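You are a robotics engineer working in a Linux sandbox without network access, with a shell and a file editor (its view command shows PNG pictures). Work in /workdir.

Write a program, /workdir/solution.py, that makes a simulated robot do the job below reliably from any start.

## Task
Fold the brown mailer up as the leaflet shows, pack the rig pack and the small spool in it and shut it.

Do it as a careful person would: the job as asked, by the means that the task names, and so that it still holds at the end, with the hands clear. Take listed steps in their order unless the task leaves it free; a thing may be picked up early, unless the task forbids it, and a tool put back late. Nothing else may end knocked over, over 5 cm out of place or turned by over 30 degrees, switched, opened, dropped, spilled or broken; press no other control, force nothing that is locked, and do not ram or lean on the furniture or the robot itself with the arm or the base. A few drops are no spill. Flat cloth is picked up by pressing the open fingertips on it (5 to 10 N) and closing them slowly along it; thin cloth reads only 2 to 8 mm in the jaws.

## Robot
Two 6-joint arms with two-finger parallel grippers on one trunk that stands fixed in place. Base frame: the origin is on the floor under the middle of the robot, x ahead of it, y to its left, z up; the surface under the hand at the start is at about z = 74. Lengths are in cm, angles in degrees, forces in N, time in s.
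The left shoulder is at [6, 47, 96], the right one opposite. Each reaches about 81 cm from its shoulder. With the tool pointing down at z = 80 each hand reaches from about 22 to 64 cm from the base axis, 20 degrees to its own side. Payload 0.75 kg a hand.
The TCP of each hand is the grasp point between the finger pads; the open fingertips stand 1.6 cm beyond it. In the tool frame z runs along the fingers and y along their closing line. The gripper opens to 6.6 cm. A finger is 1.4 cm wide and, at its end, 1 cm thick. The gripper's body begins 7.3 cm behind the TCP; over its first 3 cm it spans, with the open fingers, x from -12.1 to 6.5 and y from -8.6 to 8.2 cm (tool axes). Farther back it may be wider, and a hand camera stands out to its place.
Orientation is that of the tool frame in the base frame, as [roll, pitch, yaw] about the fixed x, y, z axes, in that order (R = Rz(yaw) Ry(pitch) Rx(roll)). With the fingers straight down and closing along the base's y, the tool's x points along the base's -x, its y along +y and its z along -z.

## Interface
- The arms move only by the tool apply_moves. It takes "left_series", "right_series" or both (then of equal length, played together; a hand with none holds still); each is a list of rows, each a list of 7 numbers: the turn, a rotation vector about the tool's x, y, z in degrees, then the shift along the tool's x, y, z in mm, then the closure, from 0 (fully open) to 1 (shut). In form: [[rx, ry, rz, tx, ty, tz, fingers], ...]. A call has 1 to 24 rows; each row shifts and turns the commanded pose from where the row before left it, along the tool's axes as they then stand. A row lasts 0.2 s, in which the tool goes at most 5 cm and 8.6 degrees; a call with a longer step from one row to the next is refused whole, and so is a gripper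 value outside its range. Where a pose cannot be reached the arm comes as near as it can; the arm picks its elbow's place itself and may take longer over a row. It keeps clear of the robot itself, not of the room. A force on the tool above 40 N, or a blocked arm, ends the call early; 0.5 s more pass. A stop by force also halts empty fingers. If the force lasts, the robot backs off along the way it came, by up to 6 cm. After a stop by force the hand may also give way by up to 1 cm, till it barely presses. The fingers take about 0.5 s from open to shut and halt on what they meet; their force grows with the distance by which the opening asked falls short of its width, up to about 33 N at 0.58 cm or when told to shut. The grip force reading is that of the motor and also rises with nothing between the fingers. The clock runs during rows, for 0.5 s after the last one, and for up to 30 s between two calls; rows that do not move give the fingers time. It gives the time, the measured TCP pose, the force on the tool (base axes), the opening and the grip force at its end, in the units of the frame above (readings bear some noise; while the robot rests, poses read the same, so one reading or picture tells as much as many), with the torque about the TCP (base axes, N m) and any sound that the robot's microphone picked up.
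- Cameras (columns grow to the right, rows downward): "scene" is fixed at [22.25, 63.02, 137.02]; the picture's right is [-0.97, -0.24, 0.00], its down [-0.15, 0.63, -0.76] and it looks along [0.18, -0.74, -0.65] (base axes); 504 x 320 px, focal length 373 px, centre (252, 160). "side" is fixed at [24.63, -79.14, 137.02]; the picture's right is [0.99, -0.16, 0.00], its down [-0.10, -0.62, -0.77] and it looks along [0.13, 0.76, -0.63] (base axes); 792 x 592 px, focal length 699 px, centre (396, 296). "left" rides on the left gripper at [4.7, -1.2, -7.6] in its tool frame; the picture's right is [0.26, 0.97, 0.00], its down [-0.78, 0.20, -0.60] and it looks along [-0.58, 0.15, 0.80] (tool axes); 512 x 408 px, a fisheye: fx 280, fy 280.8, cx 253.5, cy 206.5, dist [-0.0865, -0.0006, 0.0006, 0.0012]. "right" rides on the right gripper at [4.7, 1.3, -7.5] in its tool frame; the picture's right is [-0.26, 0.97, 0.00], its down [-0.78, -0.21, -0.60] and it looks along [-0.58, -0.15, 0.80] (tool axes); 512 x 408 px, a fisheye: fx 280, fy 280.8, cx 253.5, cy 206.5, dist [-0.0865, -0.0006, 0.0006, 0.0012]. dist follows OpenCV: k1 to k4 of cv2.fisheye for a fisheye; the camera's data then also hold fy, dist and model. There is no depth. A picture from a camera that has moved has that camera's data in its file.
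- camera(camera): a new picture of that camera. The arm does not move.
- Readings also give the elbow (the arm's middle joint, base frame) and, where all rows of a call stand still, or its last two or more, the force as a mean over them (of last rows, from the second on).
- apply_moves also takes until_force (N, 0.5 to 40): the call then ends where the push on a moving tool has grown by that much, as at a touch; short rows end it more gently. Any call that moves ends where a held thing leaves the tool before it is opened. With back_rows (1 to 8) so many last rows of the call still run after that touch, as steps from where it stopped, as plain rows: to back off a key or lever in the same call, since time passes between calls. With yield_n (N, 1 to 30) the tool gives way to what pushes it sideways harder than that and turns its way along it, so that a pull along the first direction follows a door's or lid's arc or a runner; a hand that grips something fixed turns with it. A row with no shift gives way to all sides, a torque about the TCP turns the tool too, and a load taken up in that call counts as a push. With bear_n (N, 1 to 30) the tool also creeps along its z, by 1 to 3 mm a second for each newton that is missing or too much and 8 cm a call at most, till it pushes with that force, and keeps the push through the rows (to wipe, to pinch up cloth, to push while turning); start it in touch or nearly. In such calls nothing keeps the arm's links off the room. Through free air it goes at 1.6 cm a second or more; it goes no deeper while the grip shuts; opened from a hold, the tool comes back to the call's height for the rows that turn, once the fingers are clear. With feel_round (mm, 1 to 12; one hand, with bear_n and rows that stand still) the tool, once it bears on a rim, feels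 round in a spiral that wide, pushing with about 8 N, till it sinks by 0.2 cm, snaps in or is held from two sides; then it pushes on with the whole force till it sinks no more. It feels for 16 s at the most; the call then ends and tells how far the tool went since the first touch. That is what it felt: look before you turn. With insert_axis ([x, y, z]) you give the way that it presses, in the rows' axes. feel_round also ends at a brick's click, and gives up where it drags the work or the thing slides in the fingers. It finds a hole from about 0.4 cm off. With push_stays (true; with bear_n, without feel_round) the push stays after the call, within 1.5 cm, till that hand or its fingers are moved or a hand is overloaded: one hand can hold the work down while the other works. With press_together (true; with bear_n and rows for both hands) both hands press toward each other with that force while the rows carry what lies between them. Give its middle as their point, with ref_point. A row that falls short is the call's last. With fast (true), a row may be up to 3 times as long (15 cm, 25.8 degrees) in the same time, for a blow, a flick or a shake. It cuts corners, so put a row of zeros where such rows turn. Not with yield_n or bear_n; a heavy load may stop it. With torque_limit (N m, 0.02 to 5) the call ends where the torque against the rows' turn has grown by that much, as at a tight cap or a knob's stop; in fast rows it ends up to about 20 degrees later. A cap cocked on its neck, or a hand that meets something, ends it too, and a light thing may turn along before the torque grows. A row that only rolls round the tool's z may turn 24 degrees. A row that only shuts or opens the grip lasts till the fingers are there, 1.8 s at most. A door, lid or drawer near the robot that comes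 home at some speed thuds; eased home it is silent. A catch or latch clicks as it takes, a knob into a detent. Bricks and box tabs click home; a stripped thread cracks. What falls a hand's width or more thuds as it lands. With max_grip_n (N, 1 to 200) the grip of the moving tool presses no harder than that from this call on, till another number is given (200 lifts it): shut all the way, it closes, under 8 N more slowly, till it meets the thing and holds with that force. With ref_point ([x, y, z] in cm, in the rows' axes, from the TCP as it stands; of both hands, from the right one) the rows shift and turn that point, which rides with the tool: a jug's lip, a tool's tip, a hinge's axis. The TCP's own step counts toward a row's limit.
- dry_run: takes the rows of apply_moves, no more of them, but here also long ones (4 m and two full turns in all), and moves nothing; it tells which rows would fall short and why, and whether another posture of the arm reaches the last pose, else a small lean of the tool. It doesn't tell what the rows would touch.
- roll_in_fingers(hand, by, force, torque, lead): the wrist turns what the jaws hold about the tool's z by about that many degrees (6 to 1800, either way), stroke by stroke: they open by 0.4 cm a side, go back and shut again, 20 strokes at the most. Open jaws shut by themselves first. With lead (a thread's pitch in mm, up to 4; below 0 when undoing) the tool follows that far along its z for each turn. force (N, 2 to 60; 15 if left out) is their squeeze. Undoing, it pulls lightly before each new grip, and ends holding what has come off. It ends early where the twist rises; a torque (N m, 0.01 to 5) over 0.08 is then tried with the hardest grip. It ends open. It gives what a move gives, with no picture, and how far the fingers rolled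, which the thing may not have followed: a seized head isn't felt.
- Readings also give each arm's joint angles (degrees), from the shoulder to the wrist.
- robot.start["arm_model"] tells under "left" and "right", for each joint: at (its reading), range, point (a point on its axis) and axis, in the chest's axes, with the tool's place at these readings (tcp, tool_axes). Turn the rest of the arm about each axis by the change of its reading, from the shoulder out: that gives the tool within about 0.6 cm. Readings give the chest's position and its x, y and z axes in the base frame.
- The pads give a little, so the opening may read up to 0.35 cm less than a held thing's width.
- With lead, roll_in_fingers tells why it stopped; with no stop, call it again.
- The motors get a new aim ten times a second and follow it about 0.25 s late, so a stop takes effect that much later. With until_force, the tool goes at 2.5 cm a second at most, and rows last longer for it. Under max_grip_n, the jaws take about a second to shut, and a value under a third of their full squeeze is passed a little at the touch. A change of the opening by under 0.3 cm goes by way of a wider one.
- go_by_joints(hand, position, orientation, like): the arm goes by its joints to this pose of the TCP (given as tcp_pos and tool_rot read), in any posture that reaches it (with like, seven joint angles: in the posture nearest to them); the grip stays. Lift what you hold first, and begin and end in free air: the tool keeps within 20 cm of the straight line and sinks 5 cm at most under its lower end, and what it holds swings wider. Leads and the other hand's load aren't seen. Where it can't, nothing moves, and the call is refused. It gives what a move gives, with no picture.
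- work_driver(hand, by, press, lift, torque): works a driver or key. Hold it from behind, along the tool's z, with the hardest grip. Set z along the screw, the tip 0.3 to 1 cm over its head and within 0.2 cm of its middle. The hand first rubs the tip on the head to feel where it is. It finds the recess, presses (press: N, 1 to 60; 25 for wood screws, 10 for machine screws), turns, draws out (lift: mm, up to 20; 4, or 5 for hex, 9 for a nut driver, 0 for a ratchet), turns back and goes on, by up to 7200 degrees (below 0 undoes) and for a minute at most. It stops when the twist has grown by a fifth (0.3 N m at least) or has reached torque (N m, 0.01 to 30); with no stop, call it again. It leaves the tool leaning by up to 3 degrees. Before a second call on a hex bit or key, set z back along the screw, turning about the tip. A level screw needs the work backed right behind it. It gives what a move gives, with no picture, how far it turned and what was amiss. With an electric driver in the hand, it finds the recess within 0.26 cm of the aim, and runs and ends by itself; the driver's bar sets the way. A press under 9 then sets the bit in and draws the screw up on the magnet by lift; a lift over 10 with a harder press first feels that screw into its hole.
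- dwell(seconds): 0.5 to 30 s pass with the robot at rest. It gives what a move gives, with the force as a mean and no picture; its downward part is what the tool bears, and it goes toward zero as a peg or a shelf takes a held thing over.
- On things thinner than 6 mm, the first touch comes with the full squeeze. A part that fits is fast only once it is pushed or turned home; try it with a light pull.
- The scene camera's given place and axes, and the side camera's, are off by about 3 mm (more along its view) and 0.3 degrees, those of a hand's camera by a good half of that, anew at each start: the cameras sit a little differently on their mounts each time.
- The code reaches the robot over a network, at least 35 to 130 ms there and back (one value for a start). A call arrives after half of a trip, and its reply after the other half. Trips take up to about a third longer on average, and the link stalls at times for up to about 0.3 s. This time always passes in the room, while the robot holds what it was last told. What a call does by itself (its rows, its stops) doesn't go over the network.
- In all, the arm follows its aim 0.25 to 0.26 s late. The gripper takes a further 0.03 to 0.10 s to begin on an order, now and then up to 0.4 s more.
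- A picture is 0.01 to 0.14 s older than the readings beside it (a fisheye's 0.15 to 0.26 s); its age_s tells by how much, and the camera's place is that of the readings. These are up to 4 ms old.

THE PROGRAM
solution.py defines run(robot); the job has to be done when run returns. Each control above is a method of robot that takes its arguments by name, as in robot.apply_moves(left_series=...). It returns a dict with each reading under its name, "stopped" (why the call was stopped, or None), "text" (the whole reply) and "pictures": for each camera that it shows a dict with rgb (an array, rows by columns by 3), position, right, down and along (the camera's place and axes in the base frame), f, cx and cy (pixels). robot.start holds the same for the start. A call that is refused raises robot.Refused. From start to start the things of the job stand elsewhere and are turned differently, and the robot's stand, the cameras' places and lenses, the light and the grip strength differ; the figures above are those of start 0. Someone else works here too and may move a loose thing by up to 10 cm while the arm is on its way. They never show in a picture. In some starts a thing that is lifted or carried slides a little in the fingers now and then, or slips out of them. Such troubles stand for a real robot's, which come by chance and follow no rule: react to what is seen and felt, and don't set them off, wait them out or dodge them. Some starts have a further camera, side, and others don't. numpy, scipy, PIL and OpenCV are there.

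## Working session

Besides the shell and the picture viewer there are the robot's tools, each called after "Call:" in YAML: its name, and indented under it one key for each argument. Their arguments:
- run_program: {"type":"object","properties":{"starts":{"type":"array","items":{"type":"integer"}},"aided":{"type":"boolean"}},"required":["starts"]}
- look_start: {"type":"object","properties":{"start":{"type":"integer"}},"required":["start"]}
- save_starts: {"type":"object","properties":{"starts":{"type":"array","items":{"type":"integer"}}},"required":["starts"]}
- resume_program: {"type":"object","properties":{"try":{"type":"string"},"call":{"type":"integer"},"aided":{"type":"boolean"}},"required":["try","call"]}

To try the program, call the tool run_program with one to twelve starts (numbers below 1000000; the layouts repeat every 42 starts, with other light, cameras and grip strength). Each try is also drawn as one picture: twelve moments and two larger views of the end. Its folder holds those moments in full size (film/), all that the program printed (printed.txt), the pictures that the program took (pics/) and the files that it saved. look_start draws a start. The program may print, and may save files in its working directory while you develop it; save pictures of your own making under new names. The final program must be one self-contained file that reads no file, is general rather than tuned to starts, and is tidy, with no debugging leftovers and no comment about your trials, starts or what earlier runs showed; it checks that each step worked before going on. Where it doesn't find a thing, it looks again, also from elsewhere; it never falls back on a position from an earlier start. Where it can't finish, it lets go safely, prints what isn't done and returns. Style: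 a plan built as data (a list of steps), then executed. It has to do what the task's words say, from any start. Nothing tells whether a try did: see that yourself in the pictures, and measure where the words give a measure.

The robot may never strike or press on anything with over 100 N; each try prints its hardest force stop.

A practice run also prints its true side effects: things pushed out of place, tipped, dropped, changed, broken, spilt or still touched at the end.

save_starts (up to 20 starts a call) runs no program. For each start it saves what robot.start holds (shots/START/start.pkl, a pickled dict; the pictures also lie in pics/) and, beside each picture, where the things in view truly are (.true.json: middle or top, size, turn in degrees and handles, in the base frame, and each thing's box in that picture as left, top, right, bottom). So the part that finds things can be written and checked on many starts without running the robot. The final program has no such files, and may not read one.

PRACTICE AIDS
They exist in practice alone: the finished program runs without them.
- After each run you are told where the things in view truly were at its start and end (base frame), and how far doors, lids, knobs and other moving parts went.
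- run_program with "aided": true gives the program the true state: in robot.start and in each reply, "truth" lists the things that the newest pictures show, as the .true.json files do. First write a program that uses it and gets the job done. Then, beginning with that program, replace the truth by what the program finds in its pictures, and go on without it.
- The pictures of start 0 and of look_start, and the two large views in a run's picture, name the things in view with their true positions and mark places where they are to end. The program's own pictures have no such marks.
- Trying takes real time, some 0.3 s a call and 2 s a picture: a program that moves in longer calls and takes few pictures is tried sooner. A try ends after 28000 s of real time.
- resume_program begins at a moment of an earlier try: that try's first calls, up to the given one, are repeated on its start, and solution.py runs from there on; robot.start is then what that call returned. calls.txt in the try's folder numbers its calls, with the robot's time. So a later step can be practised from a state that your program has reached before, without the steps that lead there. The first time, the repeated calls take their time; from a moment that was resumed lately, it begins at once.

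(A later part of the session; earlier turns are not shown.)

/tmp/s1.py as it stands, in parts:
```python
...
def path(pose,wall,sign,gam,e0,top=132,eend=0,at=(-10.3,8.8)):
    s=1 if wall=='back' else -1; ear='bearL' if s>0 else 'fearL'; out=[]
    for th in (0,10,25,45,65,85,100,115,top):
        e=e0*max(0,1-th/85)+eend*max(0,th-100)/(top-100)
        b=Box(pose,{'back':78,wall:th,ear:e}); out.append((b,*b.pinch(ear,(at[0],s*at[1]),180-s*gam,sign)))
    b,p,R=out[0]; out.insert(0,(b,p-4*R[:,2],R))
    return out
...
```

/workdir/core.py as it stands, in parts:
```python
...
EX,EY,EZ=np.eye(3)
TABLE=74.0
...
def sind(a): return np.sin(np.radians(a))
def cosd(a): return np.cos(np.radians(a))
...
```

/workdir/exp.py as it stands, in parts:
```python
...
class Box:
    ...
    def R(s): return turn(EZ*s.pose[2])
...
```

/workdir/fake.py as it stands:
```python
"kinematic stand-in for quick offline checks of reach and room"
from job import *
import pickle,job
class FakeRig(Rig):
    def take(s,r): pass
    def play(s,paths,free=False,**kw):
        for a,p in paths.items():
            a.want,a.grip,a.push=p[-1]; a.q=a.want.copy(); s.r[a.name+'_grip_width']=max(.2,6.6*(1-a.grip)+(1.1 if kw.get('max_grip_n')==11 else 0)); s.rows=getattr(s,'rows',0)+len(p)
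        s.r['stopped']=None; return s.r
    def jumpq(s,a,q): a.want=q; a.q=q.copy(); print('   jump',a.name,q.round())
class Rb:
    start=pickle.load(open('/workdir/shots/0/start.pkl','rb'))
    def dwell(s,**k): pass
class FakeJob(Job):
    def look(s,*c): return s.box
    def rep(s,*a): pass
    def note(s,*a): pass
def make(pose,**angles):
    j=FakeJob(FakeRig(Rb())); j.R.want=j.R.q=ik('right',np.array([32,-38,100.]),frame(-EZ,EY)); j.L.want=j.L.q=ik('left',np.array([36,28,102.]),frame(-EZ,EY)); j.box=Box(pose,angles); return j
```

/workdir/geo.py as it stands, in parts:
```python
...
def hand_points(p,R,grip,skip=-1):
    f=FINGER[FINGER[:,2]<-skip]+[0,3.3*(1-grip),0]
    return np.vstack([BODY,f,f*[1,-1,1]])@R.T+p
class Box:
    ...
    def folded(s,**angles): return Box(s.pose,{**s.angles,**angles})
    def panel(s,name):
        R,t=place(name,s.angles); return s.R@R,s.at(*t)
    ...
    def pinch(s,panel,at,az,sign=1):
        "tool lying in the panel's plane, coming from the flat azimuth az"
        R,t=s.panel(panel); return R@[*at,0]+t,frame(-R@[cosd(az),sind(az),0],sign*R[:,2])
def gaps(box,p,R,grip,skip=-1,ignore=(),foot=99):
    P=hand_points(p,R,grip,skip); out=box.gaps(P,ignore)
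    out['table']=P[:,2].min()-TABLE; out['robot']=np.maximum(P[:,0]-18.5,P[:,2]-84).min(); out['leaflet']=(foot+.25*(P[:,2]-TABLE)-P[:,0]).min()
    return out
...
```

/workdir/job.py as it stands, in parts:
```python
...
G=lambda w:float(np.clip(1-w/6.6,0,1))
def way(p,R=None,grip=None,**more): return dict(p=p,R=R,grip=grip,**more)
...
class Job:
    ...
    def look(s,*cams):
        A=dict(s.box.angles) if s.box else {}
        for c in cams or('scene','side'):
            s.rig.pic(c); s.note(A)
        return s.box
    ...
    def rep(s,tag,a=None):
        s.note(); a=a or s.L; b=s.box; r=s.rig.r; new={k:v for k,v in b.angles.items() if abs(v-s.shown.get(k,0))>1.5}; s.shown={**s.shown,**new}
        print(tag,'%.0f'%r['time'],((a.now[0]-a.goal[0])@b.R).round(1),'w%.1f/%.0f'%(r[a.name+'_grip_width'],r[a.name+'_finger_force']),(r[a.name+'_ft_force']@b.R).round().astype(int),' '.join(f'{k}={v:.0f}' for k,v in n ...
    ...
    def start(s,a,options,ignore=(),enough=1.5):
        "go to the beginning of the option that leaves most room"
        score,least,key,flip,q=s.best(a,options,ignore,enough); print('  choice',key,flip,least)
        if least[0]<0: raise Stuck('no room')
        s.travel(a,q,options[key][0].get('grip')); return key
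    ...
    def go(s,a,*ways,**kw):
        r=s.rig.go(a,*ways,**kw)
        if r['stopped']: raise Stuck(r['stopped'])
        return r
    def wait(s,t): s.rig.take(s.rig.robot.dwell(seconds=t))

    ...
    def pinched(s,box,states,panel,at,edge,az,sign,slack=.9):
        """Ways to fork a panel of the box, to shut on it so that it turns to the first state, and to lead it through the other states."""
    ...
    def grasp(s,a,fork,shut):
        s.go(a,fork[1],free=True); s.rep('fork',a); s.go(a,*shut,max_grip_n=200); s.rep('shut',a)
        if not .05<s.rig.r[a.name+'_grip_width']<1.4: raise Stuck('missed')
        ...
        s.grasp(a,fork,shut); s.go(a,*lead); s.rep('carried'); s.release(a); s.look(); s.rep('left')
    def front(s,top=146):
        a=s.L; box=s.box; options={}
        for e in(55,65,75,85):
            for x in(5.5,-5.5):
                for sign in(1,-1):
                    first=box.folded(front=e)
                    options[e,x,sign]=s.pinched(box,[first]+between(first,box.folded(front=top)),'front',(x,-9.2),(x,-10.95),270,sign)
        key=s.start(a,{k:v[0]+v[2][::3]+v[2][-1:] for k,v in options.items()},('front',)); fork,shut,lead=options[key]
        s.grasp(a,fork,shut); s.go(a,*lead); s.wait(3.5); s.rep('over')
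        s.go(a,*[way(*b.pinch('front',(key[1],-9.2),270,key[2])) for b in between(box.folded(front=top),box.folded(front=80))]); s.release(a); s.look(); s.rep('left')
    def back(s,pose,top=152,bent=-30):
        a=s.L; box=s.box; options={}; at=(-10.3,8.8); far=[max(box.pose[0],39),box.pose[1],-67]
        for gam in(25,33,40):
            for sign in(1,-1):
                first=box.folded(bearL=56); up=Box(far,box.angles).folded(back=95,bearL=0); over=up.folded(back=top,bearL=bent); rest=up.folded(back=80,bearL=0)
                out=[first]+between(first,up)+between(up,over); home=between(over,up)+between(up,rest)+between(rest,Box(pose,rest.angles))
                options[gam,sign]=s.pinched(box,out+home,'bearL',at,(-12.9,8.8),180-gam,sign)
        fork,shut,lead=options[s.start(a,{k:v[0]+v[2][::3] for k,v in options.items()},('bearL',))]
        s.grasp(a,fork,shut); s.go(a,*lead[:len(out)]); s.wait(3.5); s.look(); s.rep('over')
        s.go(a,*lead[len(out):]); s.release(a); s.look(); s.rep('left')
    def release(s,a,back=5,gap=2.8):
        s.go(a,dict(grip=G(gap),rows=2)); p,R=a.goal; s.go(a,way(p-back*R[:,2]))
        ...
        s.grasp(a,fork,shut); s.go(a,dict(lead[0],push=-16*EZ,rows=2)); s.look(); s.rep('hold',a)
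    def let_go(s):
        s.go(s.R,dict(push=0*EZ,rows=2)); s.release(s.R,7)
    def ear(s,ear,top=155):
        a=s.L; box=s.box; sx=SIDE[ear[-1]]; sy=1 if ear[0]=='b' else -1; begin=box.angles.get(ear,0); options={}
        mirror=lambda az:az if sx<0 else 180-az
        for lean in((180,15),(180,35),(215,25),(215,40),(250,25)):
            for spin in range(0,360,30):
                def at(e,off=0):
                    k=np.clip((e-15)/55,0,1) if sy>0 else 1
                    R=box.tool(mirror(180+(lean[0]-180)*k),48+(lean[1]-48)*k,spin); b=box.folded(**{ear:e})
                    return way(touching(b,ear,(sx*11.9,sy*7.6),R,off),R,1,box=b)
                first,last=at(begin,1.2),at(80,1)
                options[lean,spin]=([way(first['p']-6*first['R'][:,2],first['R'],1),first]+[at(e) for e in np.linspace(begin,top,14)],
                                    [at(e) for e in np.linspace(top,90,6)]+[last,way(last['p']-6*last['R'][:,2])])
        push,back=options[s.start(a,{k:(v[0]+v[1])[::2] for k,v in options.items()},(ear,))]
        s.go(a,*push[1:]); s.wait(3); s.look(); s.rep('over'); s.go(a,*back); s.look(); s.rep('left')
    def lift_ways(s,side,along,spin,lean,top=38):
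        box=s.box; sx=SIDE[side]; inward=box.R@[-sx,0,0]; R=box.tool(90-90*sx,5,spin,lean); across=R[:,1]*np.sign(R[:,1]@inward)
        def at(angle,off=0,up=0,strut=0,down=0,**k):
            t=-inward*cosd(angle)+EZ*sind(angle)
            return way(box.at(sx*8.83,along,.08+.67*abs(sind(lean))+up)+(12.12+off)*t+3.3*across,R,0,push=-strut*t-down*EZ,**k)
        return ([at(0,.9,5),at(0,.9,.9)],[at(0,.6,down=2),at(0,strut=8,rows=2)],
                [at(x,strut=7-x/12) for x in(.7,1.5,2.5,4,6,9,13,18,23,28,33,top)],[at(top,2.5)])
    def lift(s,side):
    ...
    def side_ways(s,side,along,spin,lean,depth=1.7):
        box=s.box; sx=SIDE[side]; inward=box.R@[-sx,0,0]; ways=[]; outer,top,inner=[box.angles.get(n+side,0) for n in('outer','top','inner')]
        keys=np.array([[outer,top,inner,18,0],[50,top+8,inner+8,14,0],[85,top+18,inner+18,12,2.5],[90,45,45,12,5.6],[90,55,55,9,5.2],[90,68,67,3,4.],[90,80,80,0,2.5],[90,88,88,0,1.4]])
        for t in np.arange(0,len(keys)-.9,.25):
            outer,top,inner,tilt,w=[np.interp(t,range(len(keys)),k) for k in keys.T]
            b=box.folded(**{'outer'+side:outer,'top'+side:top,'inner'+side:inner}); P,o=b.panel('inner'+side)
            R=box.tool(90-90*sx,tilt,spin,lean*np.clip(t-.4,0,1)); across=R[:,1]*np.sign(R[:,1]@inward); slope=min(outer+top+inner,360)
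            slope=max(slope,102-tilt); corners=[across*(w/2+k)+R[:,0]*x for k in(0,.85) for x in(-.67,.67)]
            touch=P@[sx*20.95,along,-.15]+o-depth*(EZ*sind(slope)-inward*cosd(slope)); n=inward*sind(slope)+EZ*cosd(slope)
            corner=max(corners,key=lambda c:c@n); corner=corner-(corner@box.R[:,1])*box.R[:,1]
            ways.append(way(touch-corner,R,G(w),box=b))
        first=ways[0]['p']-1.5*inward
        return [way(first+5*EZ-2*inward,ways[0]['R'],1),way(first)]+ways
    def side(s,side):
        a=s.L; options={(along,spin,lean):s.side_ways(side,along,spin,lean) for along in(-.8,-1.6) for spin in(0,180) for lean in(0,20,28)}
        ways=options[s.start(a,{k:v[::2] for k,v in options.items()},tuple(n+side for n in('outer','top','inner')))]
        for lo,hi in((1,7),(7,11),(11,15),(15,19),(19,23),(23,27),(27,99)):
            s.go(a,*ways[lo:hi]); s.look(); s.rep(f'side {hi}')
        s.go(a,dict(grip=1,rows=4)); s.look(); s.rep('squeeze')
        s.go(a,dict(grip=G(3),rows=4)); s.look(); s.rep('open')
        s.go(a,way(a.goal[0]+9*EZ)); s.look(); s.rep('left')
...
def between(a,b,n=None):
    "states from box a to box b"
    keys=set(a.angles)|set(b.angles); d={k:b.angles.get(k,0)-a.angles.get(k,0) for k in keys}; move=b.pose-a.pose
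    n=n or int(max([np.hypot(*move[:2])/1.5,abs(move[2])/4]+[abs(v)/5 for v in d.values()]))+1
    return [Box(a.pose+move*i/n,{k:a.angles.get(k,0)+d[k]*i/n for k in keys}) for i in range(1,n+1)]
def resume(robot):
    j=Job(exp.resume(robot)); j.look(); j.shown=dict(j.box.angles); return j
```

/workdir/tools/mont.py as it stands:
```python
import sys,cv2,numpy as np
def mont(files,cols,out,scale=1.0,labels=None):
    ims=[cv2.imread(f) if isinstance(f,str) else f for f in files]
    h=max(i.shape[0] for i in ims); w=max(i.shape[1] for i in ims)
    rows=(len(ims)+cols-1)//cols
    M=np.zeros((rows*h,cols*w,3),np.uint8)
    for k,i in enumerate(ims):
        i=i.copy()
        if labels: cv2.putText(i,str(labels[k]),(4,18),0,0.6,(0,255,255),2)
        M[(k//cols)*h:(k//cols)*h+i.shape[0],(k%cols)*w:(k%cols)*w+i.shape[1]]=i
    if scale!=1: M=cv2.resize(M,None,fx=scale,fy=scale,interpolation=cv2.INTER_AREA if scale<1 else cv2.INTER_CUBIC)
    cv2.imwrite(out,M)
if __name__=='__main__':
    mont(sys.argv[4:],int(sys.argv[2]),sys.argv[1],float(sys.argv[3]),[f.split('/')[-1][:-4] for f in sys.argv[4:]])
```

Call:
run_program:
  starts: [0,16,27,5]
  aided: true

```text
start 0: the program ran to its end; ended at 2 s after 2 calls; force stops 0; side effects: none; picture: runs/043_start0/film.png
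truly, at the start (base frame, cm): brown mailer middle [35.6, 3.3, 74.1], turned -72.0 degrees; rig pack middle [41.0, -31.7, 75.7], turned -92.0 degrees; brown mailer inside top [36.0, 3.5, 74.3], turned -72.0 degrees; small spool middle [31.7, -31.4, 75.7], turned -92.0 degrees; brown mailer back wall middle [43.3, 5.8, 74.1], turned to -0.0 degrees (shut 90.0, open 0.0); brown mailer front wall middle [28.0, 0.9, 74.1], turned to 0.0 degrees (shut 90.0, open 0.0); brown mailer left outer wall middle [32.1, 14.5, 74.1], turned to -0.0 degrees (shut 90.0, open 0.0); blue beaded hook middle [41.2, -47.6, 75.6], turned -96.0 degrees; brown mailer left back ear middle [39.9, 16.0, 74.1], turned to 0.0 degrees (shut 90.0, open 0.0); brown mailer left front ear middle [24.8, 11.2, 74.1], turned to -0.0 degrees (shut 90.0, open 0.0); red beaded hook middle [50.9, -46.2, 75.6], turned -76.0 degrees; brown mailer left wall top middle [31.1, 17.6, 74.1], turned to -0.0 degrees (shut 90.0, open 0.0); yellow beaded hook middle [32.7, -45.8, 75.6], turned -82.0 degrees; brown mailer right outer wall middle [39.2, -7.9, 74.1], turned to -0.0 degrees (shut 90.0, open 0.0); order board middle [36.5, -31.6, 74.4], turned -92.0 degrees; brown mailer right back ear middle [46.4, -4.5, 74.1], turned to 0.0 degrees (shut 90.0, open 0.0)
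truly, at the end (base frame, cm): brown mailer middle [35.6, 3.3, 74.1], turned -72.0 degrees; rig pack middle [41.0, -31.7, 75.7], turned -92.0 degrees; brown mailer inside top [36.0, 3.5, 74.3], turned -72.0 degrees; small spool middle [31.7, -31.4, 75.7], turned -92.0 degrees; blue beaded hook middle [41.2, -47.6, 75.6], turned -96.0 degrees; red beaded hook middle [50.9, -46.2, 75.6], turned -76.0 degrees; yellow beaded hook middle [32.7, -45.8, 75.6], turned -82.0 degrees; order board middle [36.5, -31.6, 74.4], turned -92.0 degrees; blue rig braid middle [42.0, -57.8, 75.0]; rig parts board middle [42.0, -57.5, 74.7], turned -90.0 degrees; yellow rig braid middle [34.0, -56.3, 75.0]; red rig braid middle [50.8, -56.9, 75.0]; brown mailer left inner wall middle [30.1, 20.6, 74.1], turned to -0.0 degrees (shut 90.0, open 0.0); brown mailer left back ear middle [39.9, 16.0, 74.1], turned to 0.0 degrees (shut 90.0, open 0.0); brown mailer left lid wing middle [47.9, 17.5, 74.1], turned to 0.0 degrees (shut 90.0, open 0.0); brown mailer left wall top middle [31.1, 17.6, 74.1], turned to -0.0 degrees (shut 90.0, open 0.0)
truly, parts that move: brown mailer back wall turns from 90 (shut) to 0 (open) degrees: -0 at the start, -0 to -0 on the way, -0 at the end; brown mailer front wall turns from 90 (shut) to 0 (open) degrees: 0 at the start, 0 to 0 on the way, 0 at the end; brown mailer left outer wall turns from 90 (shut) to 0 (open) degrees: -0 at the start, -0 to -0 on the way, -0 at the end; brown mailer left back ear turns from 90 (shut) to 0 (open) degrees: 0 at the start, 0 to 0 on the way, 0 at the end; brown mailer left front ear turns from 90 (shut) to 0 (open) degrees: -0 at the start, -0 to -0 on the way, -0 at the end; brown mailer left wall top turns from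 90 (shut) to 0 (open) degrees: -0 at the start, -0 to -0 on the way, -0 at the end; brown mailer right outer wall turns from 90 (shut) to 0 (open) degrees: -0 at the start, -0 to -0 on the way, -0 at the end; brown mailer right back ear turns from 90 (shut) to 0 (open) degrees: 0 at the start, 0 to 0 on the way, 0 at the end
[('rig pack', [41.0, -31.7, 75.7], [5.0, 6.5, 1.7], -92.0), ('small spool', [31.7, -31.4, 75.7], [5.4, 5.4, 1.7], -92.0), ('blue beaded hook', [41.2, -47.6, 75.6], [6.7, 3.3, 1.4], -96.0), ('red beaded hook', [50.9, -46.2, 75.6], [6.7, 3.3, 1.4], -76.0), ('yellow beaded hook', [32.7, -45.8, 75.6], [6.7, 3.3, 1.4], -82.0), ('order board', [36.5, -31.6, 74.4], [10.0, 20.0, 0.9], -92.0), ('blue rig braid', [42.0, -57.8, 75.0], None, None), ('rig parts board', [42.0, -57.5, 74.7], [32.0, 28.0, 1.5], -90.0), ('yellow rig braid', [34.0, -56.3, 75.0], None, None), ('red rig braid', [50.8, -56.9, 75.0], None, None)]

start 16: the program ran to its end; ended at 1 s after 2 calls; force stops 0; side effects: none; picture: runs/043_start16/film.png
truly, at the start (base frame, cm): brown mailer middle [36.7, 28.5, 74.1], turned -79.0 degrees; rig pack middle [59.1, -5.6, 75.7], turned -150.0 degrees; brown mailer inside top [37.1, 28.6, 74.3], turned -79.0 degrees; small spool middle [54.4, 2.5, 75.7], turned -150.0 degrees; brown mailer left outer wall middle [34.4, 40.0, 74.1], turned to -0.0 degrees (shut 90.0, open 0.0); brown mailer left wall top middle [33.8, 43.2, 74.1], turned to -0.0 degrees (shut 90.0, open 0.0); brown mailer left back ear middle [42.3, 40.6, 74.1], turned to 0.0 degrees (shut 90.0, open 0.0); brown mailer left inner wall middle [33.1, 46.3, 74.1], turned to -0.0 degrees (shut 90.0, open 0.0); brown mailer left front ear middle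 [26.8, 37.5, 74.1], turned to -0.0 degrees (shut 90.0, open 0.0); brown mailer back wall middle [44.6, 30.1, 74.1], turned to -0.0 degrees (shut 90.0, open 0.0); brown mailer front wall middle [28.8, 26.9, 74.1], turned to 0.0 degrees (shut 90.0, open 0.0); brown mailer left lid wing middle [50.4, 41.2, 74.1], turned to 0.0 degrees (shut 90.0, open 0.0); brown mailer lid middle [52.3, 31.6, 74.1], turned to -0.0 degrees (shut 90.0, open 0.0); brown mailer right back ear middle [46.5, 19.5, 74.1], turned to 0.0 degrees (shut 90.0, open 0.0); brown mailer right outer wall middle [39.0, 17.0, 74.1], turned to -0.0 degrees (shut 90.0, open 0.0); brown mailer right front ear middle [31.0, 16.4, 74.1], turned to -0.0 degrees (shut 90.0, open 0.0)
truly, at the end (base frame, cm): brown mailer middle [36.7, 28.5, 74.1], turned -79.0 degrees; rig pack middle [59.1, -5.6, 75.7], turned -150.0 degrees; brown mailer inside top [37.1, 28.6, 74.3], turned -79.0 degrees; small spool middle [54.4, 2.5, 75.7], turned -150.0 degrees; brown mailer back wall middle [44.6, 30.1, 74.1], turned to -0.0 degrees (shut 90.0, open 0.0); brown mailer left back ear middle [42.3, 40.6, 74.1], turned to 0.0 degrees (shut 90.0, open 0.0); brown mailer left outer wall middle [34.4, 40.0, 74.1], turned to -0.0 degrees (shut 90.0, open 0.0); brown mailer lid middle [52.3, 31.6, 74.1], turned to -0.0 degrees (shut 90.0, open 0.0); brown mailer left wall top middle [33.8, 43.2, 74.1], turned to -0.0 degrees (shut 90.0, open 0.0); brown mailer front wall middle [28.8, 26.9, 74.1], turned to 0.0 degrees (shut 90.0, open 0.0); brown mailer right inner wall middle [40.2, 10.7, 74.1], turned to -0.0 degrees (shut 90.0, open 0.0); brown mailer left lid wing middle [50.4, 41.2, 74.1], turned to 0.0 degrees (shut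 90.0, open 0.0); brown mailer left front ear middle [26.8, 37.5, 74.1], turned to -0.0 degrees (shut 90.0, open 0.0); brown mailer right back ear middle [46.5, 19.5, 74.1], turned to 0.0 degrees (shut 90.0, open 0.0); brown mailer right front ear middle [31.0, 16.4, 74.1], turned to -0.0 degrees (shut 90.0, open 0.0); brown mailer right wall top middle [39.6, 13.8, 74.1], turned to -0.0 degrees (shut 90.0, open 0.0)
truly, parts that move: brown mailer left outer wall turns from 90 (shut) to 0 (open) degrees: -0 at the start, -0 to -0 on the way, -0 at the end; brown mailer left wall top turns from 90 (shut) to 0 (open) degrees: -0 at the start, -0 to -0 on the way, -0 at the end; brown mailer left back ear turns from 90 (shut) to 0 (open) degrees: 0 at the start, 0 to 0 on the way, 0 at the end; brown mailer left inner wall turns from 90 (shut) to 0 (open) degrees: -0 at the start, -0 to -0 on the way, -0 at the end; brown mailer left front ear turns from 90 (shut) to 0 (open) degrees: -0 at the start, -0 to -0 on the way, -0 at the end; brown mailer back wall turns from 90 (shut) to 0 (open) degrees: -0 at the start, -0 to -0 on the way, -0 at the end; brown mailer front wall turns from 90 (shut) to 0 (open) degrees: 0 at the start, 0 to 0 on the way, 0 at the end; brown mailer left lid wing turns from 90 (shut) to 0 (open) degrees: 0 at the start, 0 to 0 on the way, 0 at the end
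[('rig pack', [59.1, -5.6, 75.7], [5.0, 6.5, 1.7], -150.0), ('small spool', [54.4, 2.5, 75.7], [5.4, 5.4, 1.7], -150.0)]

start 27: the program ran to its end; ended at 1 s after 2 calls; force stops 0; side effects: none; picture: runs/043_start27/film.png
truly, at the start (base frame, cm): brown mailer middle [29.3, 11.7, 74.1], turned -13.0 degrees; rig pack middle [56.0, -13.4, 75.7], turned -137.0 degrees; brown mailer inside top [29.4, 12.1, 74.3], turned -13.0 degrees; small spool middle [49.6, -6.7, 75.7], turned -137.0 degrees; brown mailer right lid wing middle [42.5, 25.0, 74.1], turned to 0.0 degrees (shut 90.0, open 0.0); mailer leaflet middle [63.5, 27.5, 87.3], turned -65.0 degrees; brown mailer tuck flap middle [34.7, 34.5, 74.1], turned to -0.0 degrees (shut 90.0, open 0.0); brown mailer lid middle [33.0, 27.2, 74.1], turned to -0.0 degrees (shut 90.0, open 0.0); brown mailer right back ear middle [41.6, 16.9, 74.1], turned to 0.0 degrees (shut 90.0, open 0.0); brown mailer back wall middle [31.1, 19.6, 74.1], turned to -0.0 degrees (shut 90.0, open 0.0); brown mailer right outer wall middle [40.7, 9.0, 74.1], turned to -0.0 degrees (shut 90.0, open 0.0); brown mailer right wall top middle [43.8, 8.2, 74.1], turned to -0.0 degrees (shut 90.0, open 0.0); brown mailer right inner wall middle [46.9, 7.5, 74.1], turned to -0.0 degrees (shut 90.0, open 0.0); brown mailer left lid wing middle [23.4, 29.5, 74.1], turned to 0.0 degrees (shut 90.0, open 0.0); brown mailer left back ear middle [20.7, 21.9, 74.1], turned to 0.0 degrees (shut 90.0, open 0.0); brown mailer right front ear middle [37.9, 1.5, 74.1], turned to -0.0 degrees (shut 90.0, open 0.0)
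truly, at the end (base frame, cm): brown mailer middle [29.3, 11.7, 74.1], turned -13.0 degrees; rig pack middle [56.0, -13.4, 75.7], turned -137.0 degrees; brown mailer inside top [29.4, 12.1, 74.3], turned -13.0 degrees; small spool middle [49.6, -6.7, 75.7], turned -137.0 degrees; brown mailer tuck flap middle [34.7, 34.5, 74.1], turned to -0.0 degrees (shut 90.0, open 0.0); mailer leaflet middle [63.5, 27.5, 87.3], turned -65.0 degrees; brown mailer right lid wing middle [42.5, 25.0, 74.1], turned to 0.0 degrees (shut 90.0, open 0.0); brown mailer lid middle [33.0, 27.2, 74.1], turned to -0.0 degrees (shut 90.0, open 0.0); brown mailer right back ear middle [41.6, 16.9, 74.1], turned to 0.0 degrees (shut 90.0, open 0.0); brown mailer back wall middle [31.1, 19.6, 74.1], turned to -0.0 degrees (shut 90.0, open 0.0); brown mailer left lid wing middle [23.4, 29.5, 74.1], turned to 0.0 degrees (shut 90.0, open 0.0); brown mailer left back ear middle [20.7, 21.9, 74.1], turned to 0.0 degrees (shut 90.0, open 0.0); brown mailer right outer wall middle [40.7, 9.0, 74.1], turned to -0.0 degrees (shut 90.0, open 0.0); brown mailer right wall top middle [43.8, 8.2, 74.1], turned to -0.0 degrees (shut 90.0, open 0.0); brown mailer right inner wall middle [46.9, 7.5, 74.1], turned to -0.0 degrees (shut 90.0, open 0.0); brown mailer left outer wall middle [17.8, 14.5, 74.1], turned to -0.0 degrees (shut 90.0, open 0.0)
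truly, parts that move: brown mailer right lid wing turns from 90 (shut) to 0 (open) degrees: 0 at the start, 0 to 0 on the way, 0 at the end; brown mailer tuck flap turns from 90 (shut) to 0 (open) degrees: -0 at the start, -0 to -0 on the way, -0 at the end; brown mailer lid turns from 90 (shut) to 0 (open) degrees: -0 at the start, -0 to -0 on the way, -0 at the end; brown mailer right back ear turns from 90 (shut) to 0 (open) degrees: 0 at the start, 0 to 0 on the way, 0 at the end; brown mailer back wall turns from 90 (shut) to 0 (open) degrees: -0 at the start, -0 to -0 on the way, -0 at the end; brown mailer right outer wall turns from 90 (shut) to 0 (open) degrees: -0 at the start, -0 to -0 on the way, -0 at the end; brown mailer right wall top turns from 90 (shut) to 0 (open) degrees: -0 at the start, -0 to -0 on the way, -0 at the end; brown mailer right inner wall turns from 90 (shut) to 0 (open) degrees: -0 at the start, -0 to -0 on the way, -0 at the end
[('rig pack', [56.0, -13.4, 75.7], [5.0, 6.5, 1.7], -137.0), ('small spool', [49.6, -6.7, 75.7], [5.4, 5.4, 1.7], -137.0)]

start 5: the program ran to its end; ended at 1 s after 2 calls; force stops 0; side effects: none; picture: runs/043_start5/film.png
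truly, at the start (base frame, cm): brown mailer middle [36.6, 16.7, 74.1], turned -69.0 degrees; rig pack middle [44.3, -14.1, 75.7], turned -111.0 degrees; brown mailer inside top [36.9, 16.8, 74.3], turned -69.0 degrees; small spool middle [35.6, -10.8, 75.7], turned -111.0 degrees; order board middle [40.1, -12.5, 74.4], turned -111.0 degrees; brown mailer right inner wall middle [43.2, -0.2, 74.1], turned to -0.0 degrees (shut 90.0, open 0.0); brown mailer right front ear middle [33.1, 3.8, 74.1], turned to -0.0 degrees (shut 90.0, open 0.0); brown mailer right wall top middle [42.0, 2.7, 74.1], turned to -0.0 degrees (shut 90.0, open 0.0); brown mailer left back ear middle [40.0, 29.6, 74.1], turned to 0.0 degrees (shut 90.0, open 0.0); brown mailer left outer wall middle [32.3, 27.6, 74.1], turned to -0.0 degrees (shut 90.0, open 0.0); brown mailer right outer wall middle [40.9, 5.8, 74.1], turned to -0.0 degrees (shut 90.0, open 0.0); brown mailer left wall top middle [31.1, 30.6, 74.1], turned to -0.0 degrees (shut 90.0, open 0.0); brown mailer back wall middle [44.1, 19.6, 74.1], turned to -0.0 degrees (shut 90.0, open 0.0); brown mailer left lid wing middle [47.8, 31.7, 74.1], turned to 0.0 degrees (shut 90.0, open 0.0); brown mailer left inner wall middle [29.9, 33.6, 74.1], turned to -0.0 degrees (shut 90.0, open 0.0); brown mailer left front ear middle [25.3, 23.8, 74.1], turned to -0.0 degrees (shut 90.0, open 0.0)
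truly, at the end (base frame, cm): brown mailer middle [36.6, 16.7, 74.1], turned -69.0 degrees; rig pack middle [44.3, -14.1, 75.7], turned -111.0 degrees; brown mailer inside top [36.9, 16.8, 74.3], turned -69.0 degrees; small spool middle [35.6, -10.8, 75.7], turned -111.0 degrees; order board middle [40.1, -12.5, 74.4], turned -111.0 degrees; brown mailer right inner wall middle [43.2, -0.2, 74.1], turned to -0.0 degrees (shut 90.0, open 0.0); brown mailer right front ear middle [33.1, 3.8, 74.1], turned to -0.0 degrees (shut 90.0, open 0.0); brown mailer right wall top middle [42.0, 2.7, 74.1], turned to -0.0 degrees (shut 90.0, open 0.0); brown mailer right outer wall middle [40.9, 5.8, 74.1], turned to -0.0 degrees (shut 90.0, open 0.0); brown mailer right back ear middle [47.8, 9.6, 74.1], turned to 0.0 degrees (shut 90.0, open 0.0); brown mailer front wall middle [29.1, 13.8, 74.1], turned to 0.0 degrees (shut 90.0, open 0.0); yellow beaded hook middle [27.7, -30.8, 75.6], turned -82.0 degrees; blue beaded hook middle [36.2, -32.6, 75.6], turned -96.0 degrees; red beaded hook middle [45.9, -31.2, 75.6], turned -76.0 degrees; brown mailer left back ear middle [40.0, 29.6, 74.1], turned to 0.0 degrees (shut 90.0, open 0.0); brown mailer left lid wing middle [47.8, 31.7, 74.1], turned to 0.0 degrees (shut 90.0, open 0.0)
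truly, parts that move: brown mailer right inner wall turns from 90 (shut) to 0 (open) degrees: -0 at the start, -0 to -0 on the way, -0 at the end; brown mailer right front ear turns from 90 (shut) to 0 (open) degrees: -0 at the start, -0 to -0 on the way, -0 at the end; brown mailer right wall top turns from 90 (shut) to 0 (open) degrees: -0 at the start, -0 to -0 on the way, -0 at the end; brown mailer left back ear turns from 90 (shut) to 0 (open) degrees: 0 at the start, 0 to 0 on the way, 0 at the end; brown mailer left outer wall turns from 90 (shut) to 0 (open) degrees: -0 at the start, -0 to -0 on the way, -0 at the end; brown mailer right outer wall turns from 90 (shut) to 0 (open) degrees: -0 at the start, -0 to -0 on the way, -0 at the end; brown mailer left wall top turns from 90 (shut) to 0 (open) degrees: -0 at the start, -0 to -0 on the way, -0 at the end; brown mailer back wall turns from 90 (shut) to 0 (open) degrees: -0 at the start, -0 to -0 on the way, -0 at the end
[('rig pack', [44.3, -14.1, 75.7], [5.0, 6.5, 1.7], -111.0), ('small spool', [35.6, -10.8, 75.7], [5.4, 5.4, 1.7], -111.0), ('order board', [40.1, -12.5, 74.4], [10.0, 20.0, 0.9], -111.0), ('yellow beaded hook', [27.7, -30.8, 75.6], [6.7, 3.3, 1.4], -82.0), ('blue beaded hook', [36.2, -32.6, 75.6], [6.7, 3.3, 1.4], -96.0), ('red beaded hook', [45.9, -31.2, 75.6], [6.7, 3.3, 1.4], -76.0)]
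```

```bash
cd /workdir; python tools/mont.py view/m.png 2 1.0 runs/043_start0/pics/*left.png runs/043_start16/pics/*left.png runs/043_start27/pics/*left.png runs/043_start5/pics/*left.png; ls runs/043_start0/pics
```

```text
000_left.json
000_left.png
000_right.json
000_right.png
000_scene.json
000_scene.png
000_side.json
000_side.png
002_left.json
002_left.png
```

View /workdir/view/m.png

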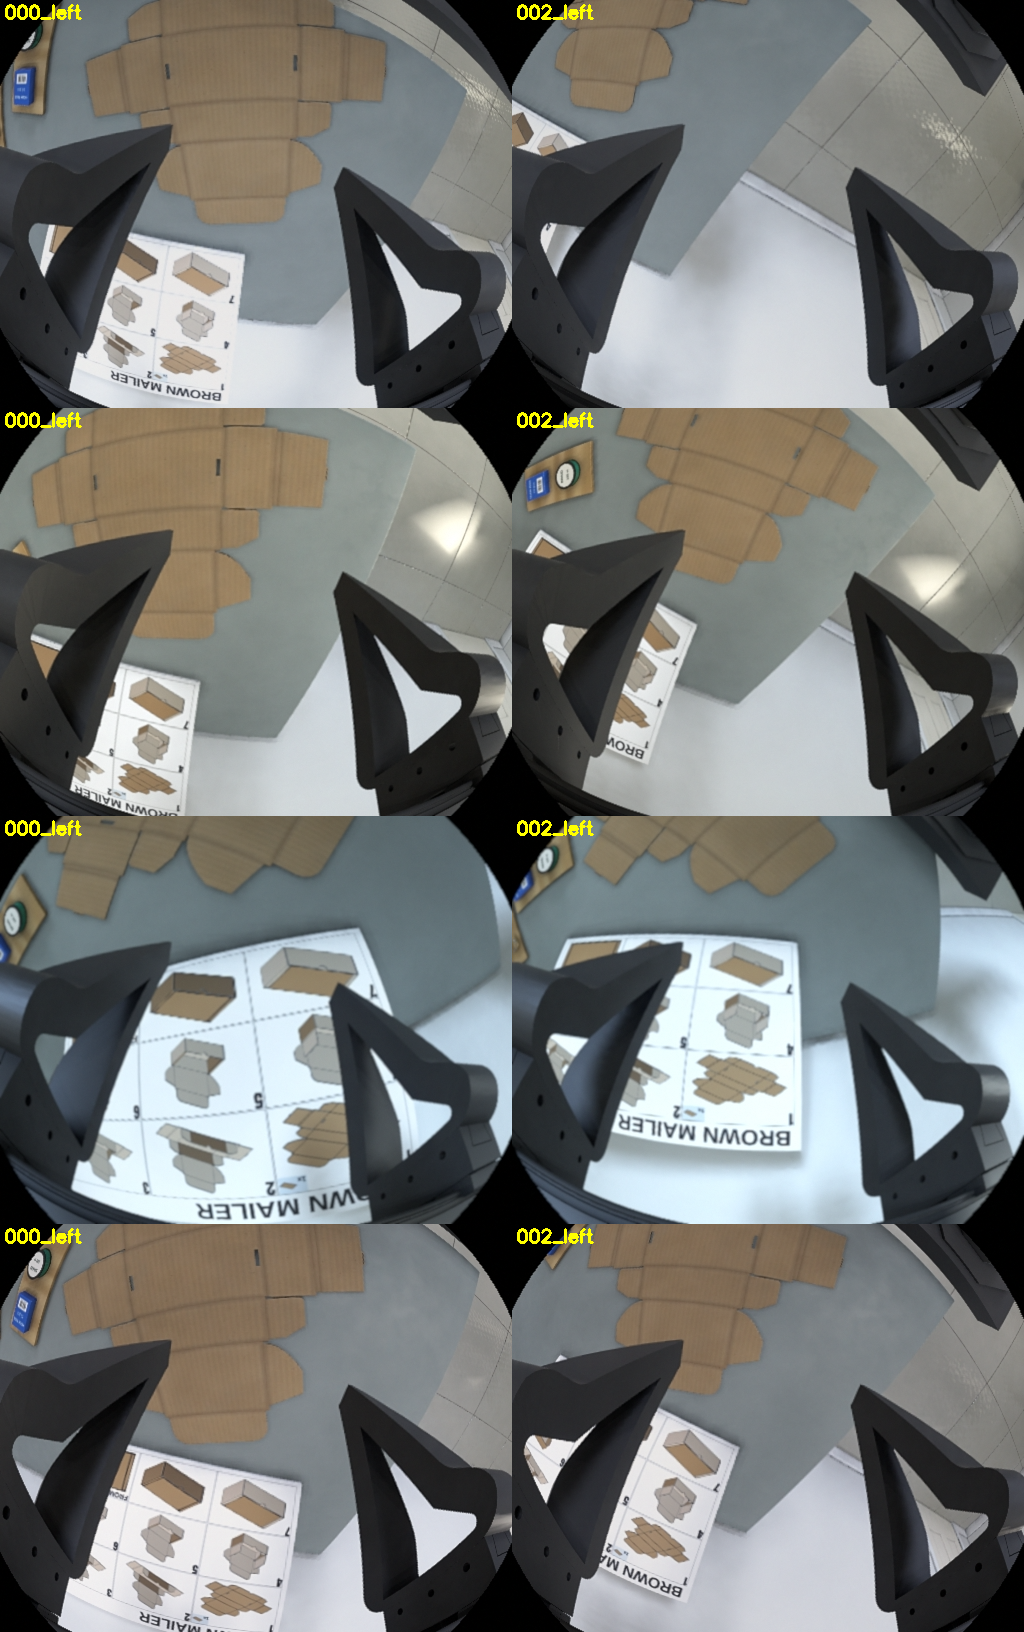

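```bash
cd /workdir
python - <<'E'
s=open('job.py').read()
i=s.index("    def front(s,"); j=s.index("    def back(s,")
s=s[:i]+'''    def front_ways(s,first,x,sign,top,r=3.5):
        box=s.box; first=box.folded(front=first); at=(x,-5.15-r)
        fork,shut,lead=s.pinched(box,[first]+between(first,box.folded(front=128)),'front',at,(x,-10.95),270,sign)
        def pressing(angle,tilt,w):
            b=box.folded(front=angle); P,o=b.panel('front'); R=box.folded(front=90+tilt).pinch('front',at,270,sign)[1]
            return way(P@[*at,-.15]+o+sign*R[:,1]*w/2,R,G(w),box=b)
        press=[pressing(128+(top-128)*k,38-34*k,.8+3*k) for k in np.linspace(0,1,9)]
        back=[pressing(angle,4,3.8) for angle in np.linspace(top,92,12)]; last=back[-1]['p']-1.2*box.R[:,1]
        return fork,shut,lead,press,back+[way(last),way(last+6*EZ)]
    def front(s,top=162):
        a=s.L; options={(e,x,sign):s.front_ways(e,x,sign,top) for e in(55,65,75,85) for x in(5.5,0,-5.5) for sign in(1,-1)}
        fork,shut,lead,press,back=options[s.start(a,{k:v[0]+v[2][::3]+v[3][::4] for k,v in options.items()},('front',))]
        s.grasp(a,fork,shut); s.go(a,*lead); s.rep('over'); s.go(a,*press); s.wait(3.5); s.rep('pressed')
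        s.go(a,*back); s.look(); s.rep('left')
'''+s[j:]
s=s.replace("def back(s,pose,top=152,bent=-30):","def back(s,pose,top=136,bent=-17):")
s=s.replace("    def let_go(s):",'''    def hold_back(s):
        "the right hand pinches the back wall from its right end, sets it upright and presses it down"
        a=s.R; box=s.box; options={}
        for slope in(28,36,44):
            for sign in(1,-1):
                at=np.array([6.8,8.3]); edge=at+6/cosd(slope)*np.array([cosd(slope),sind(slope)])
                options[slope,sign]=s.pinched(box,[box]+between(box,box.folded(back=90)),'back',at,edge,slope,sign,1.5)
        fork,shut,lead=options[s.start(a,{k:v[0]+v[2][-1:] for k,v in options.items()},('back','bearR'))]
        s.grasp(a,fork,shut); s.go(a,*lead,dict(push=-16*EZ,rows=2)); s.look(); s.rep('hold',a)
    def let_go(s):''')
s=s.replace("def lift_ways(s,side,along,spin,lean,top=38):","def lift_ways(s,side,along,spin,lean,top=56):").replace("for x in(.7,1.5,2.5,4,6,9,13,18,23,28,33,top)]","for x in(.7,1.5,2.5,4,6,9,*np.arange(13,top,5),top)]").replace("strut=7-x/12","strut=7-x/16")
s=s.replace("            ways.append(way(touch-corner,R,G(w),box=b))","            p=touch-corner; p[2]=max(p[2],TABLE+.9); ways.append(way(p,R,G(w),box=b))")
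s=s.replace("for along in(-.8,-1.6) for spin in(0,180) for lean in(0,20,28)}","for along in(-.4,-1.1) for spin in(0,180) for lean in(0,24,30)}")
s=s.replace("def ear(s,ear,top=155):","def ear(s,ear,top=152):")
open('job.py','w').write(s)
E
cat > /tmp/s3.py <<'E'
import sys; sys.path.insert(0,'/workdir')
from fake import *
def t(f,*a):
    try: f(*a)
    except Exception as e: print('  FAIL',repr(e))
j=make((37.7,20.8,-63),front=42,bearL=42); j.foot=66
t(j.front); j.box=j.box.folded(front=93); t(j.back,(37,14,-85))
j.box=Box((37,14,-85),dict(front=93,back=75))
t(j.hold_back); j.box=j.box.folded(back=90); t(j.ear,'fearL'); j.box=j.box.folded(fearL=86); t(j.ear,'bearL'); j.box=j.box.folded(bearL=86)
t(j.lift,'L')
j.box=j.box.folded(outerL=17,innerL=3); t(j.side,'L')
E
time python /tmp/s3.py
```

```text
  choice (65, 5.5, 1) False (1.5, 'fearR')
  choice (25, -1) True (0.5, 'table')
   jump left [  -5.   31.  111. -135.  -62.  163.]
  choice (28, 1) False (0.3, 'wingR')
  choice ((180, 35), 300) True (1.1, 'robot')
  choice ((215, 40), 210) True (1.0, 'wingL')
  choice (-2.6, 180, 0) False (np.float64(3.1), 'joints')
  tight travel -0.5
   jump left [ 26.  10. 132.   7.  36.  25.]
  choice (-0.4, 180, 30) False (np.float64(0.9), 'joints')
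real	0m13.839s
user	0m13.736s
sys	0m0.080s
```

```bash
cd /workdir; sed -i "s/('back','bearR'))\]/('back','bearR','lid','wingR'))]/" job.py; cat > solution.py <<'E'
import sys; sys.path.insert(0,'/workdir')
from job import *
def run(robot):
    j=resume(robot); j.foot=66
    try:
        j.front(); j.back((37,14,-85)); print('CALL',j.rig.calls)
    except Stuck as e: print('STUCK',e); j.look()
E
```

```text
(no output)
```

Call:
resume_program:
  try: "039_start0"
  call: 110
  aided: true

```text
start 0: the program ran to its end; ended at 216 s after 27 calls; force stops 0; side effects: none; picture: runs/044_start0/film.png
truly, at the start (base frame, cm): brown mailer middle [35.6, 3.3, 74.1], turned -72.0 degrees; rig pack middle [41.0, -31.7, 75.7], turned -92.0 degrees; brown mailer inside top [36.0, 3.5, 74.3], turned -72.0 degrees; small spool middle [31.7, -31.4, 75.7], turned -92.0 degrees; brown mailer back wall middle [43.3, 5.8, 74.1], turned to -0.0 degrees (shut 90.0, open 0.0); brown mailer front wall middle [28.0, 0.9, 74.1], turned to 0.0 degrees (shut 90.0, open 0.0); brown mailer left outer wall middle [32.1, 14.5, 74.1], turned to -0.0 degrees (shut 90.0, open 0.0); blue beaded hook middle [41.2, -47.6, 75.6], turned -96.0 degrees; brown mailer left back ear middle [39.9, 16.0, 74.1], turned to 0.0 degrees (shut 90.0, open 0.0); brown mailer left front ear middle [24.8, 11.2, 74.1], turned to -0.0 degrees (shut 90.0, open 0.0); red beaded hook middle [50.9, -46.2, 75.6], turned -76.0 degrees; brown mailer left wall top middle [31.1, 17.6, 74.1], turned to -0.0 degrees (shut 90.0, open 0.0); yellow beaded hook middle [32.7, -45.8, 75.6], turned -82.0 degrees; brown mailer right outer wall middle [39.2, -7.9, 74.1], turned to -0.0 degrees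 (shut 90.0, open 0.0); order board middle [36.5, -31.6, 74.4], turned -92.0 degrees; brown mailer right back ear middle [46.4, -4.5, 74.1], turned to 0.0 degrees (shut 90.0, open 0.0)
truly, at the end (base frame, cm): brown mailer middle [37.5, 14.1, 74.1], turned -87.0 degrees; rig pack middle [41.0, -31.7, 75.7], turned -92.0 degrees; brown mailer inside top [37.9, 14.1, 74.3], turned -87.0 degrees; small spool middle [31.7, -31.4, 75.7], turned -92.0 degrees; brown mailer left back ear middle [42.6, 25.1, 76.8], turned to 1.7 degrees (shut 90.0, open 0.0); brown mailer left lid wing middle [43.9, 24.1, 84.8], turned to 23.2 degrees (shut 90.0, open 0.0); brown mailer left wall top middle [36.6, 29.1, 74.2], turned to 0.0 degrees (shut 90.0, open 0.0); brown mailer left inner wall middle [36.5, 32.2, 74.3], turned to -0.0 degrees (shut 90.0, open 0.0); brown mailer left outer wall middle [36.8, 25.8, 74.2], turned to 0.7 degrees (shut 90.0, open 0.0); brown mailer left front ear middle [30.2, 24.4, 76.4], turned to 0.0 degrees (shut 90.0, open 0.0); brown mailer back wall middle [43.3, 14.4, 77.0], turned to 75.7 degrees (shut 90.0, open 0.0); brown mailer lid middle [45.3, 14.5, 84.6], turned to 0.1 degrees (shut 90.0, open 0.0); brown mailer tuck flap middle [47.1, 14.6, 91.9], turned to 0.3 degrees (shut 90.0, open 0.0); brown mailer front wall middle [30.7, 13.7, 76.5], turned to 56.1 degrees (shut 90.0, open 0.0); brown mailer right lid wing middle [45.8, 4.7, 84.6], turned to 0.5 degrees (shut 90.0, open 0.0); brown mailer right back ear middle [43.9, 3.7, 76.8], turned to -1.3 degrees (shut 90.0, open 0.0)
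truly, parts that move: brown mailer back wall turns from 90 (shut) to 0 (open) degrees: -0 at the start, -0 to 136.1 on the way, 75.7 at the end; brown mailer front wall turns from 90 (shut) to 0 (open) degrees: 0 at the start, 0 to 127.3 on the way, 56.1 at the end; brown mailer left outer wall turns from 90 (shut) to 0 (open) degrees: -0 at the start, -0 to 1.7 on the way, 0.7 at the end; brown mailer left back ear turns from 90 (shut) to 0 (open) degrees: 0 at the start, -16.7 to 55.1 on the way, 1.7 at the end; brown mailer left front ear turns from 90 (shut) to 0 (open) degrees: -0 at the start, -0 to -0 on the way, 0 at the end; brown mailer left wall top turns from 90 (shut) to 0 (open) degrees: -0 at the start, -0 to -0 on the way, 0 at the end; brown mailer right outer wall turns from 90 (shut) to 0 (open) degrees: -0 at the start, -0 to 0.2 on the way, 0 at the end; brown mailer right back ear turns from 90 (shut) to 0 (open) degrees: 0 at the start, -2.1 to 0.8 on the way, -1.3 at the end
  choice (85, 5.5, 1) False (1.4, 'table')
fork 170 [-0.1  0.   0.2] w6.6/0 [-4 -1 13]  [ 37.7  20.8 -63. ] 
shut 175 [0.3 0.  0.6] w0.2/33 [-1 -1 -1] front=81 back=3 [ 38.1  20.4 -63. ] TILT 4
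over 178 [ 0.1 -0.  -0. ] w0.2/33 [-3 -3  2] front=127 back=0 [ 38.2  20.6 -64. ] 
pressed 184 [ 0.1 -0.   0.1] w3.8/0 [ 3  1 -2] front=64 [ 42.7  23.6 -56. ] 
left 188 [0.  0.2 0. ] w3.8/0 [-1  0 -1] front=56 [ 42.   23.1 -57. ] 
  choice (25, -1) True (0.5, 'table')
fork 195 [-0.4  0.4  0.4] w2.7/0 [-10   1  16] wingL=23 [ 42.   23.1 -57. ] 
shut 197 [ 0.2 -0.1  0.1] w0.2/33 [-1  0  0] bearL=55 [ 42.   22.5 -58. ] TILT 1
over 209 [0.2 0.2 0.3] w0.2/33 [0 0 0] back=136 bearR=-2 bearL=-17 [ 43.   23.2 -68. ] 
left 216 [0.  0.2 0.2] w2.8/0 [ 0  3 -2] back=76 bearL=2 [ 37.5  14.1 -87. ] 
CALL 27
```

```bash
cd /workdir; cat runs/039_start0/solution.py; cut -c1-160 runs/039_start0/printed.txt | tail -22; sed -n '100,112p' runs/039_start0/calls.txt
```

```text
import sys; sys.path.insert(0,'/workdir')
from job import *
def run(robot):
    j=resume(robot); j.foot=66
    try:
        j.carry((35,20,-65)); j.ratchet('front',(5.5,-5.5),35); j.front(); j.back((36,17,-85))
    except Stuck as e: print('STUCK',e); j.look()
  choice (70, 180, -1) False (1.9, 'table')
fork 122 [ 0.1 -0.   0.1] w3.3/0 [-1 -3  1]  [ 38.5  19.2 -90. ] 
shut 126 [-0.   0.2  0.2] w0.2/33 [0 0 0] bearL=68 [ 38.5  19.1 -91. ] TILT 1
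carried 128 [0.1 0.  0. ] w0.2/33 [1 2 0]  [ 35.   19.7 -65. ] TILT 1
left 130 [0. 0. 0.] w2.8/0 [1 3 0] bearL=42 [ 35.1  19.6 -66. ] 
  choice (5.5, 0, 41) False (3.2, 'robot')
up 140 [-0.2 -0.3 -0.4] w4.8/0 [-3 -5 15] front=14 [ 34.9  19.5 -66. ] 
left 143 [0.  0.1 0.1] w6.6/0 [ 0  0 -2]  [ 35.4  19.5 -65. ] 
  choice (5.5, 0, 41) False (3.7, 'robot')
up 151 [-0.2 -0.3 -0.1] w5.2/8 [-6 -6 19] front=66 [ 35.3  19.4 -65. ] 
left 154 [-0.1  0.   0.1] w6.6/0 [-1  0 -2] front=31 [ 36.6  20.  -64. ] 
  choice (5.5, 0, 41) False (3.9, 'fearR')
up 161 [-0.2 -0.1 -0.4] w4.7/0 [-2 -3 15] front=87 [ 36.4  19.9 -65. ] 
left 164 [0.2 0.1 0. ] w6.6/0 [ 0  0 -2] front=42 [ 37.2  20.1 -63. ] 
  choice (85, 5.5, 1) False (1.5, 'fearR')
fork 168 [-0.1 -0.   0.1] w4.4/0 [1 0 1]  [ 37.2  20.1 -63. ] 
   !! stopped in row 11 (left hand): the held thing left the tool; the commanded pose is now the measured one ['stopped in row 11 (left hand): the held thing le
STUCK stopped in row 11 (left hand): the held thing left the tool; the commanded pose is now the measured one
100 151.1 s apply_moves
101 154.0 s apply_moves
102 154.1 s camera
103 154.2 s camera
104 156.0 s apply_moves
105 157.9 s apply_moves
106 158.9 s apply_moves
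107 161.4 s apply_moves
108 164.3 s apply_moves
109 164.4 s camera
110 164.7 s camera
111 166.6 s apply_moves
112 167.6 s apply_moves
```

```bash
cd /workdir
python - <<'E'
s=open('job.py').read()
s=s.replace("def front_ways(s,first,x,sign,top,r=3.5):","def front_ways(s,first,x,sign,top,r=3.9):").replace("between(first,box.folded(front=128))","between(first,box.folded(front=144))")
s=s.replace('''        press=[pressing(128+(top-128)*k,38-34*k,.8+3*k) for k in np.linspace(0,1,9)]
        back=[pressing(angle,4,3.8) for angle in np.linspace(top,92,12)]; last=back[-1]['p']-1.2*box.R[:,1]
        return fork,shut,lead,press,back+[way(last),way(last+6*EZ)]''','''        press=[pressing(144+(top-144)*k,54-48*k,.8+2.6*k) for k in np.linspace(0,1,9)]
        return fork,shut,lead,press,press[::-1]+[pressing(angle,angle-90,.8) for angle in np.linspace(140,92,9)]''')
s=s.replace("s.go(a,*back); s.look(); s.rep('left')\n    def back","s.go(a,*back); s.release(a); s.look(); s.rep('left')\n    def back")
open('job.py','w').write(s)
s=open('geo.py').read()
s=s.replace("out['table']=P[:,2].min()-TABLE;","out['table']=(hand_points(p,R,grip) if skip<2 else P)[:,2].min()-TABLE;")
open('geo.py','w').write(s)
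E
cat > /tmp/s3.py <<'E'
import sys; sys.path.insert(0,'/workdir')
from fake import *
def t(f,*a):
    try: f(*a)
    except Exception as e: print('  FAIL',repr(e))
for f in(30,36,42):
  j=make((37.7,20.8,-63),front=f,bearL=42); j.foot=66
  t(j.front)
for e in(42,50,56):
  j=make((37.7,20.8,-63),front=93,bearL=e); j.foot=66
  t(j.back,(37,14,-85))
E
time python /tmp/s3.py
```

```text
  choice (85, 5.5, 1) False (1.0, 'table')
  choice (85, 5.5, 1) False (1.3, 'back')
  choice (65, 5.5, 1) False (1.3, 'back')
  choice (33, 1) False (-0.4, 'table')
  FAIL Stuck('no room')
  choice (25, -1) True (0.1, 'table')
   jump left [  -5.   31.  111. -135.  -62.  164.]
  choice (40, 1) False (0.2, 'table')
  tight travel -0.10000000000000009
real	0m6.613s
user	0m6.477s
sys	0m0.148s
```

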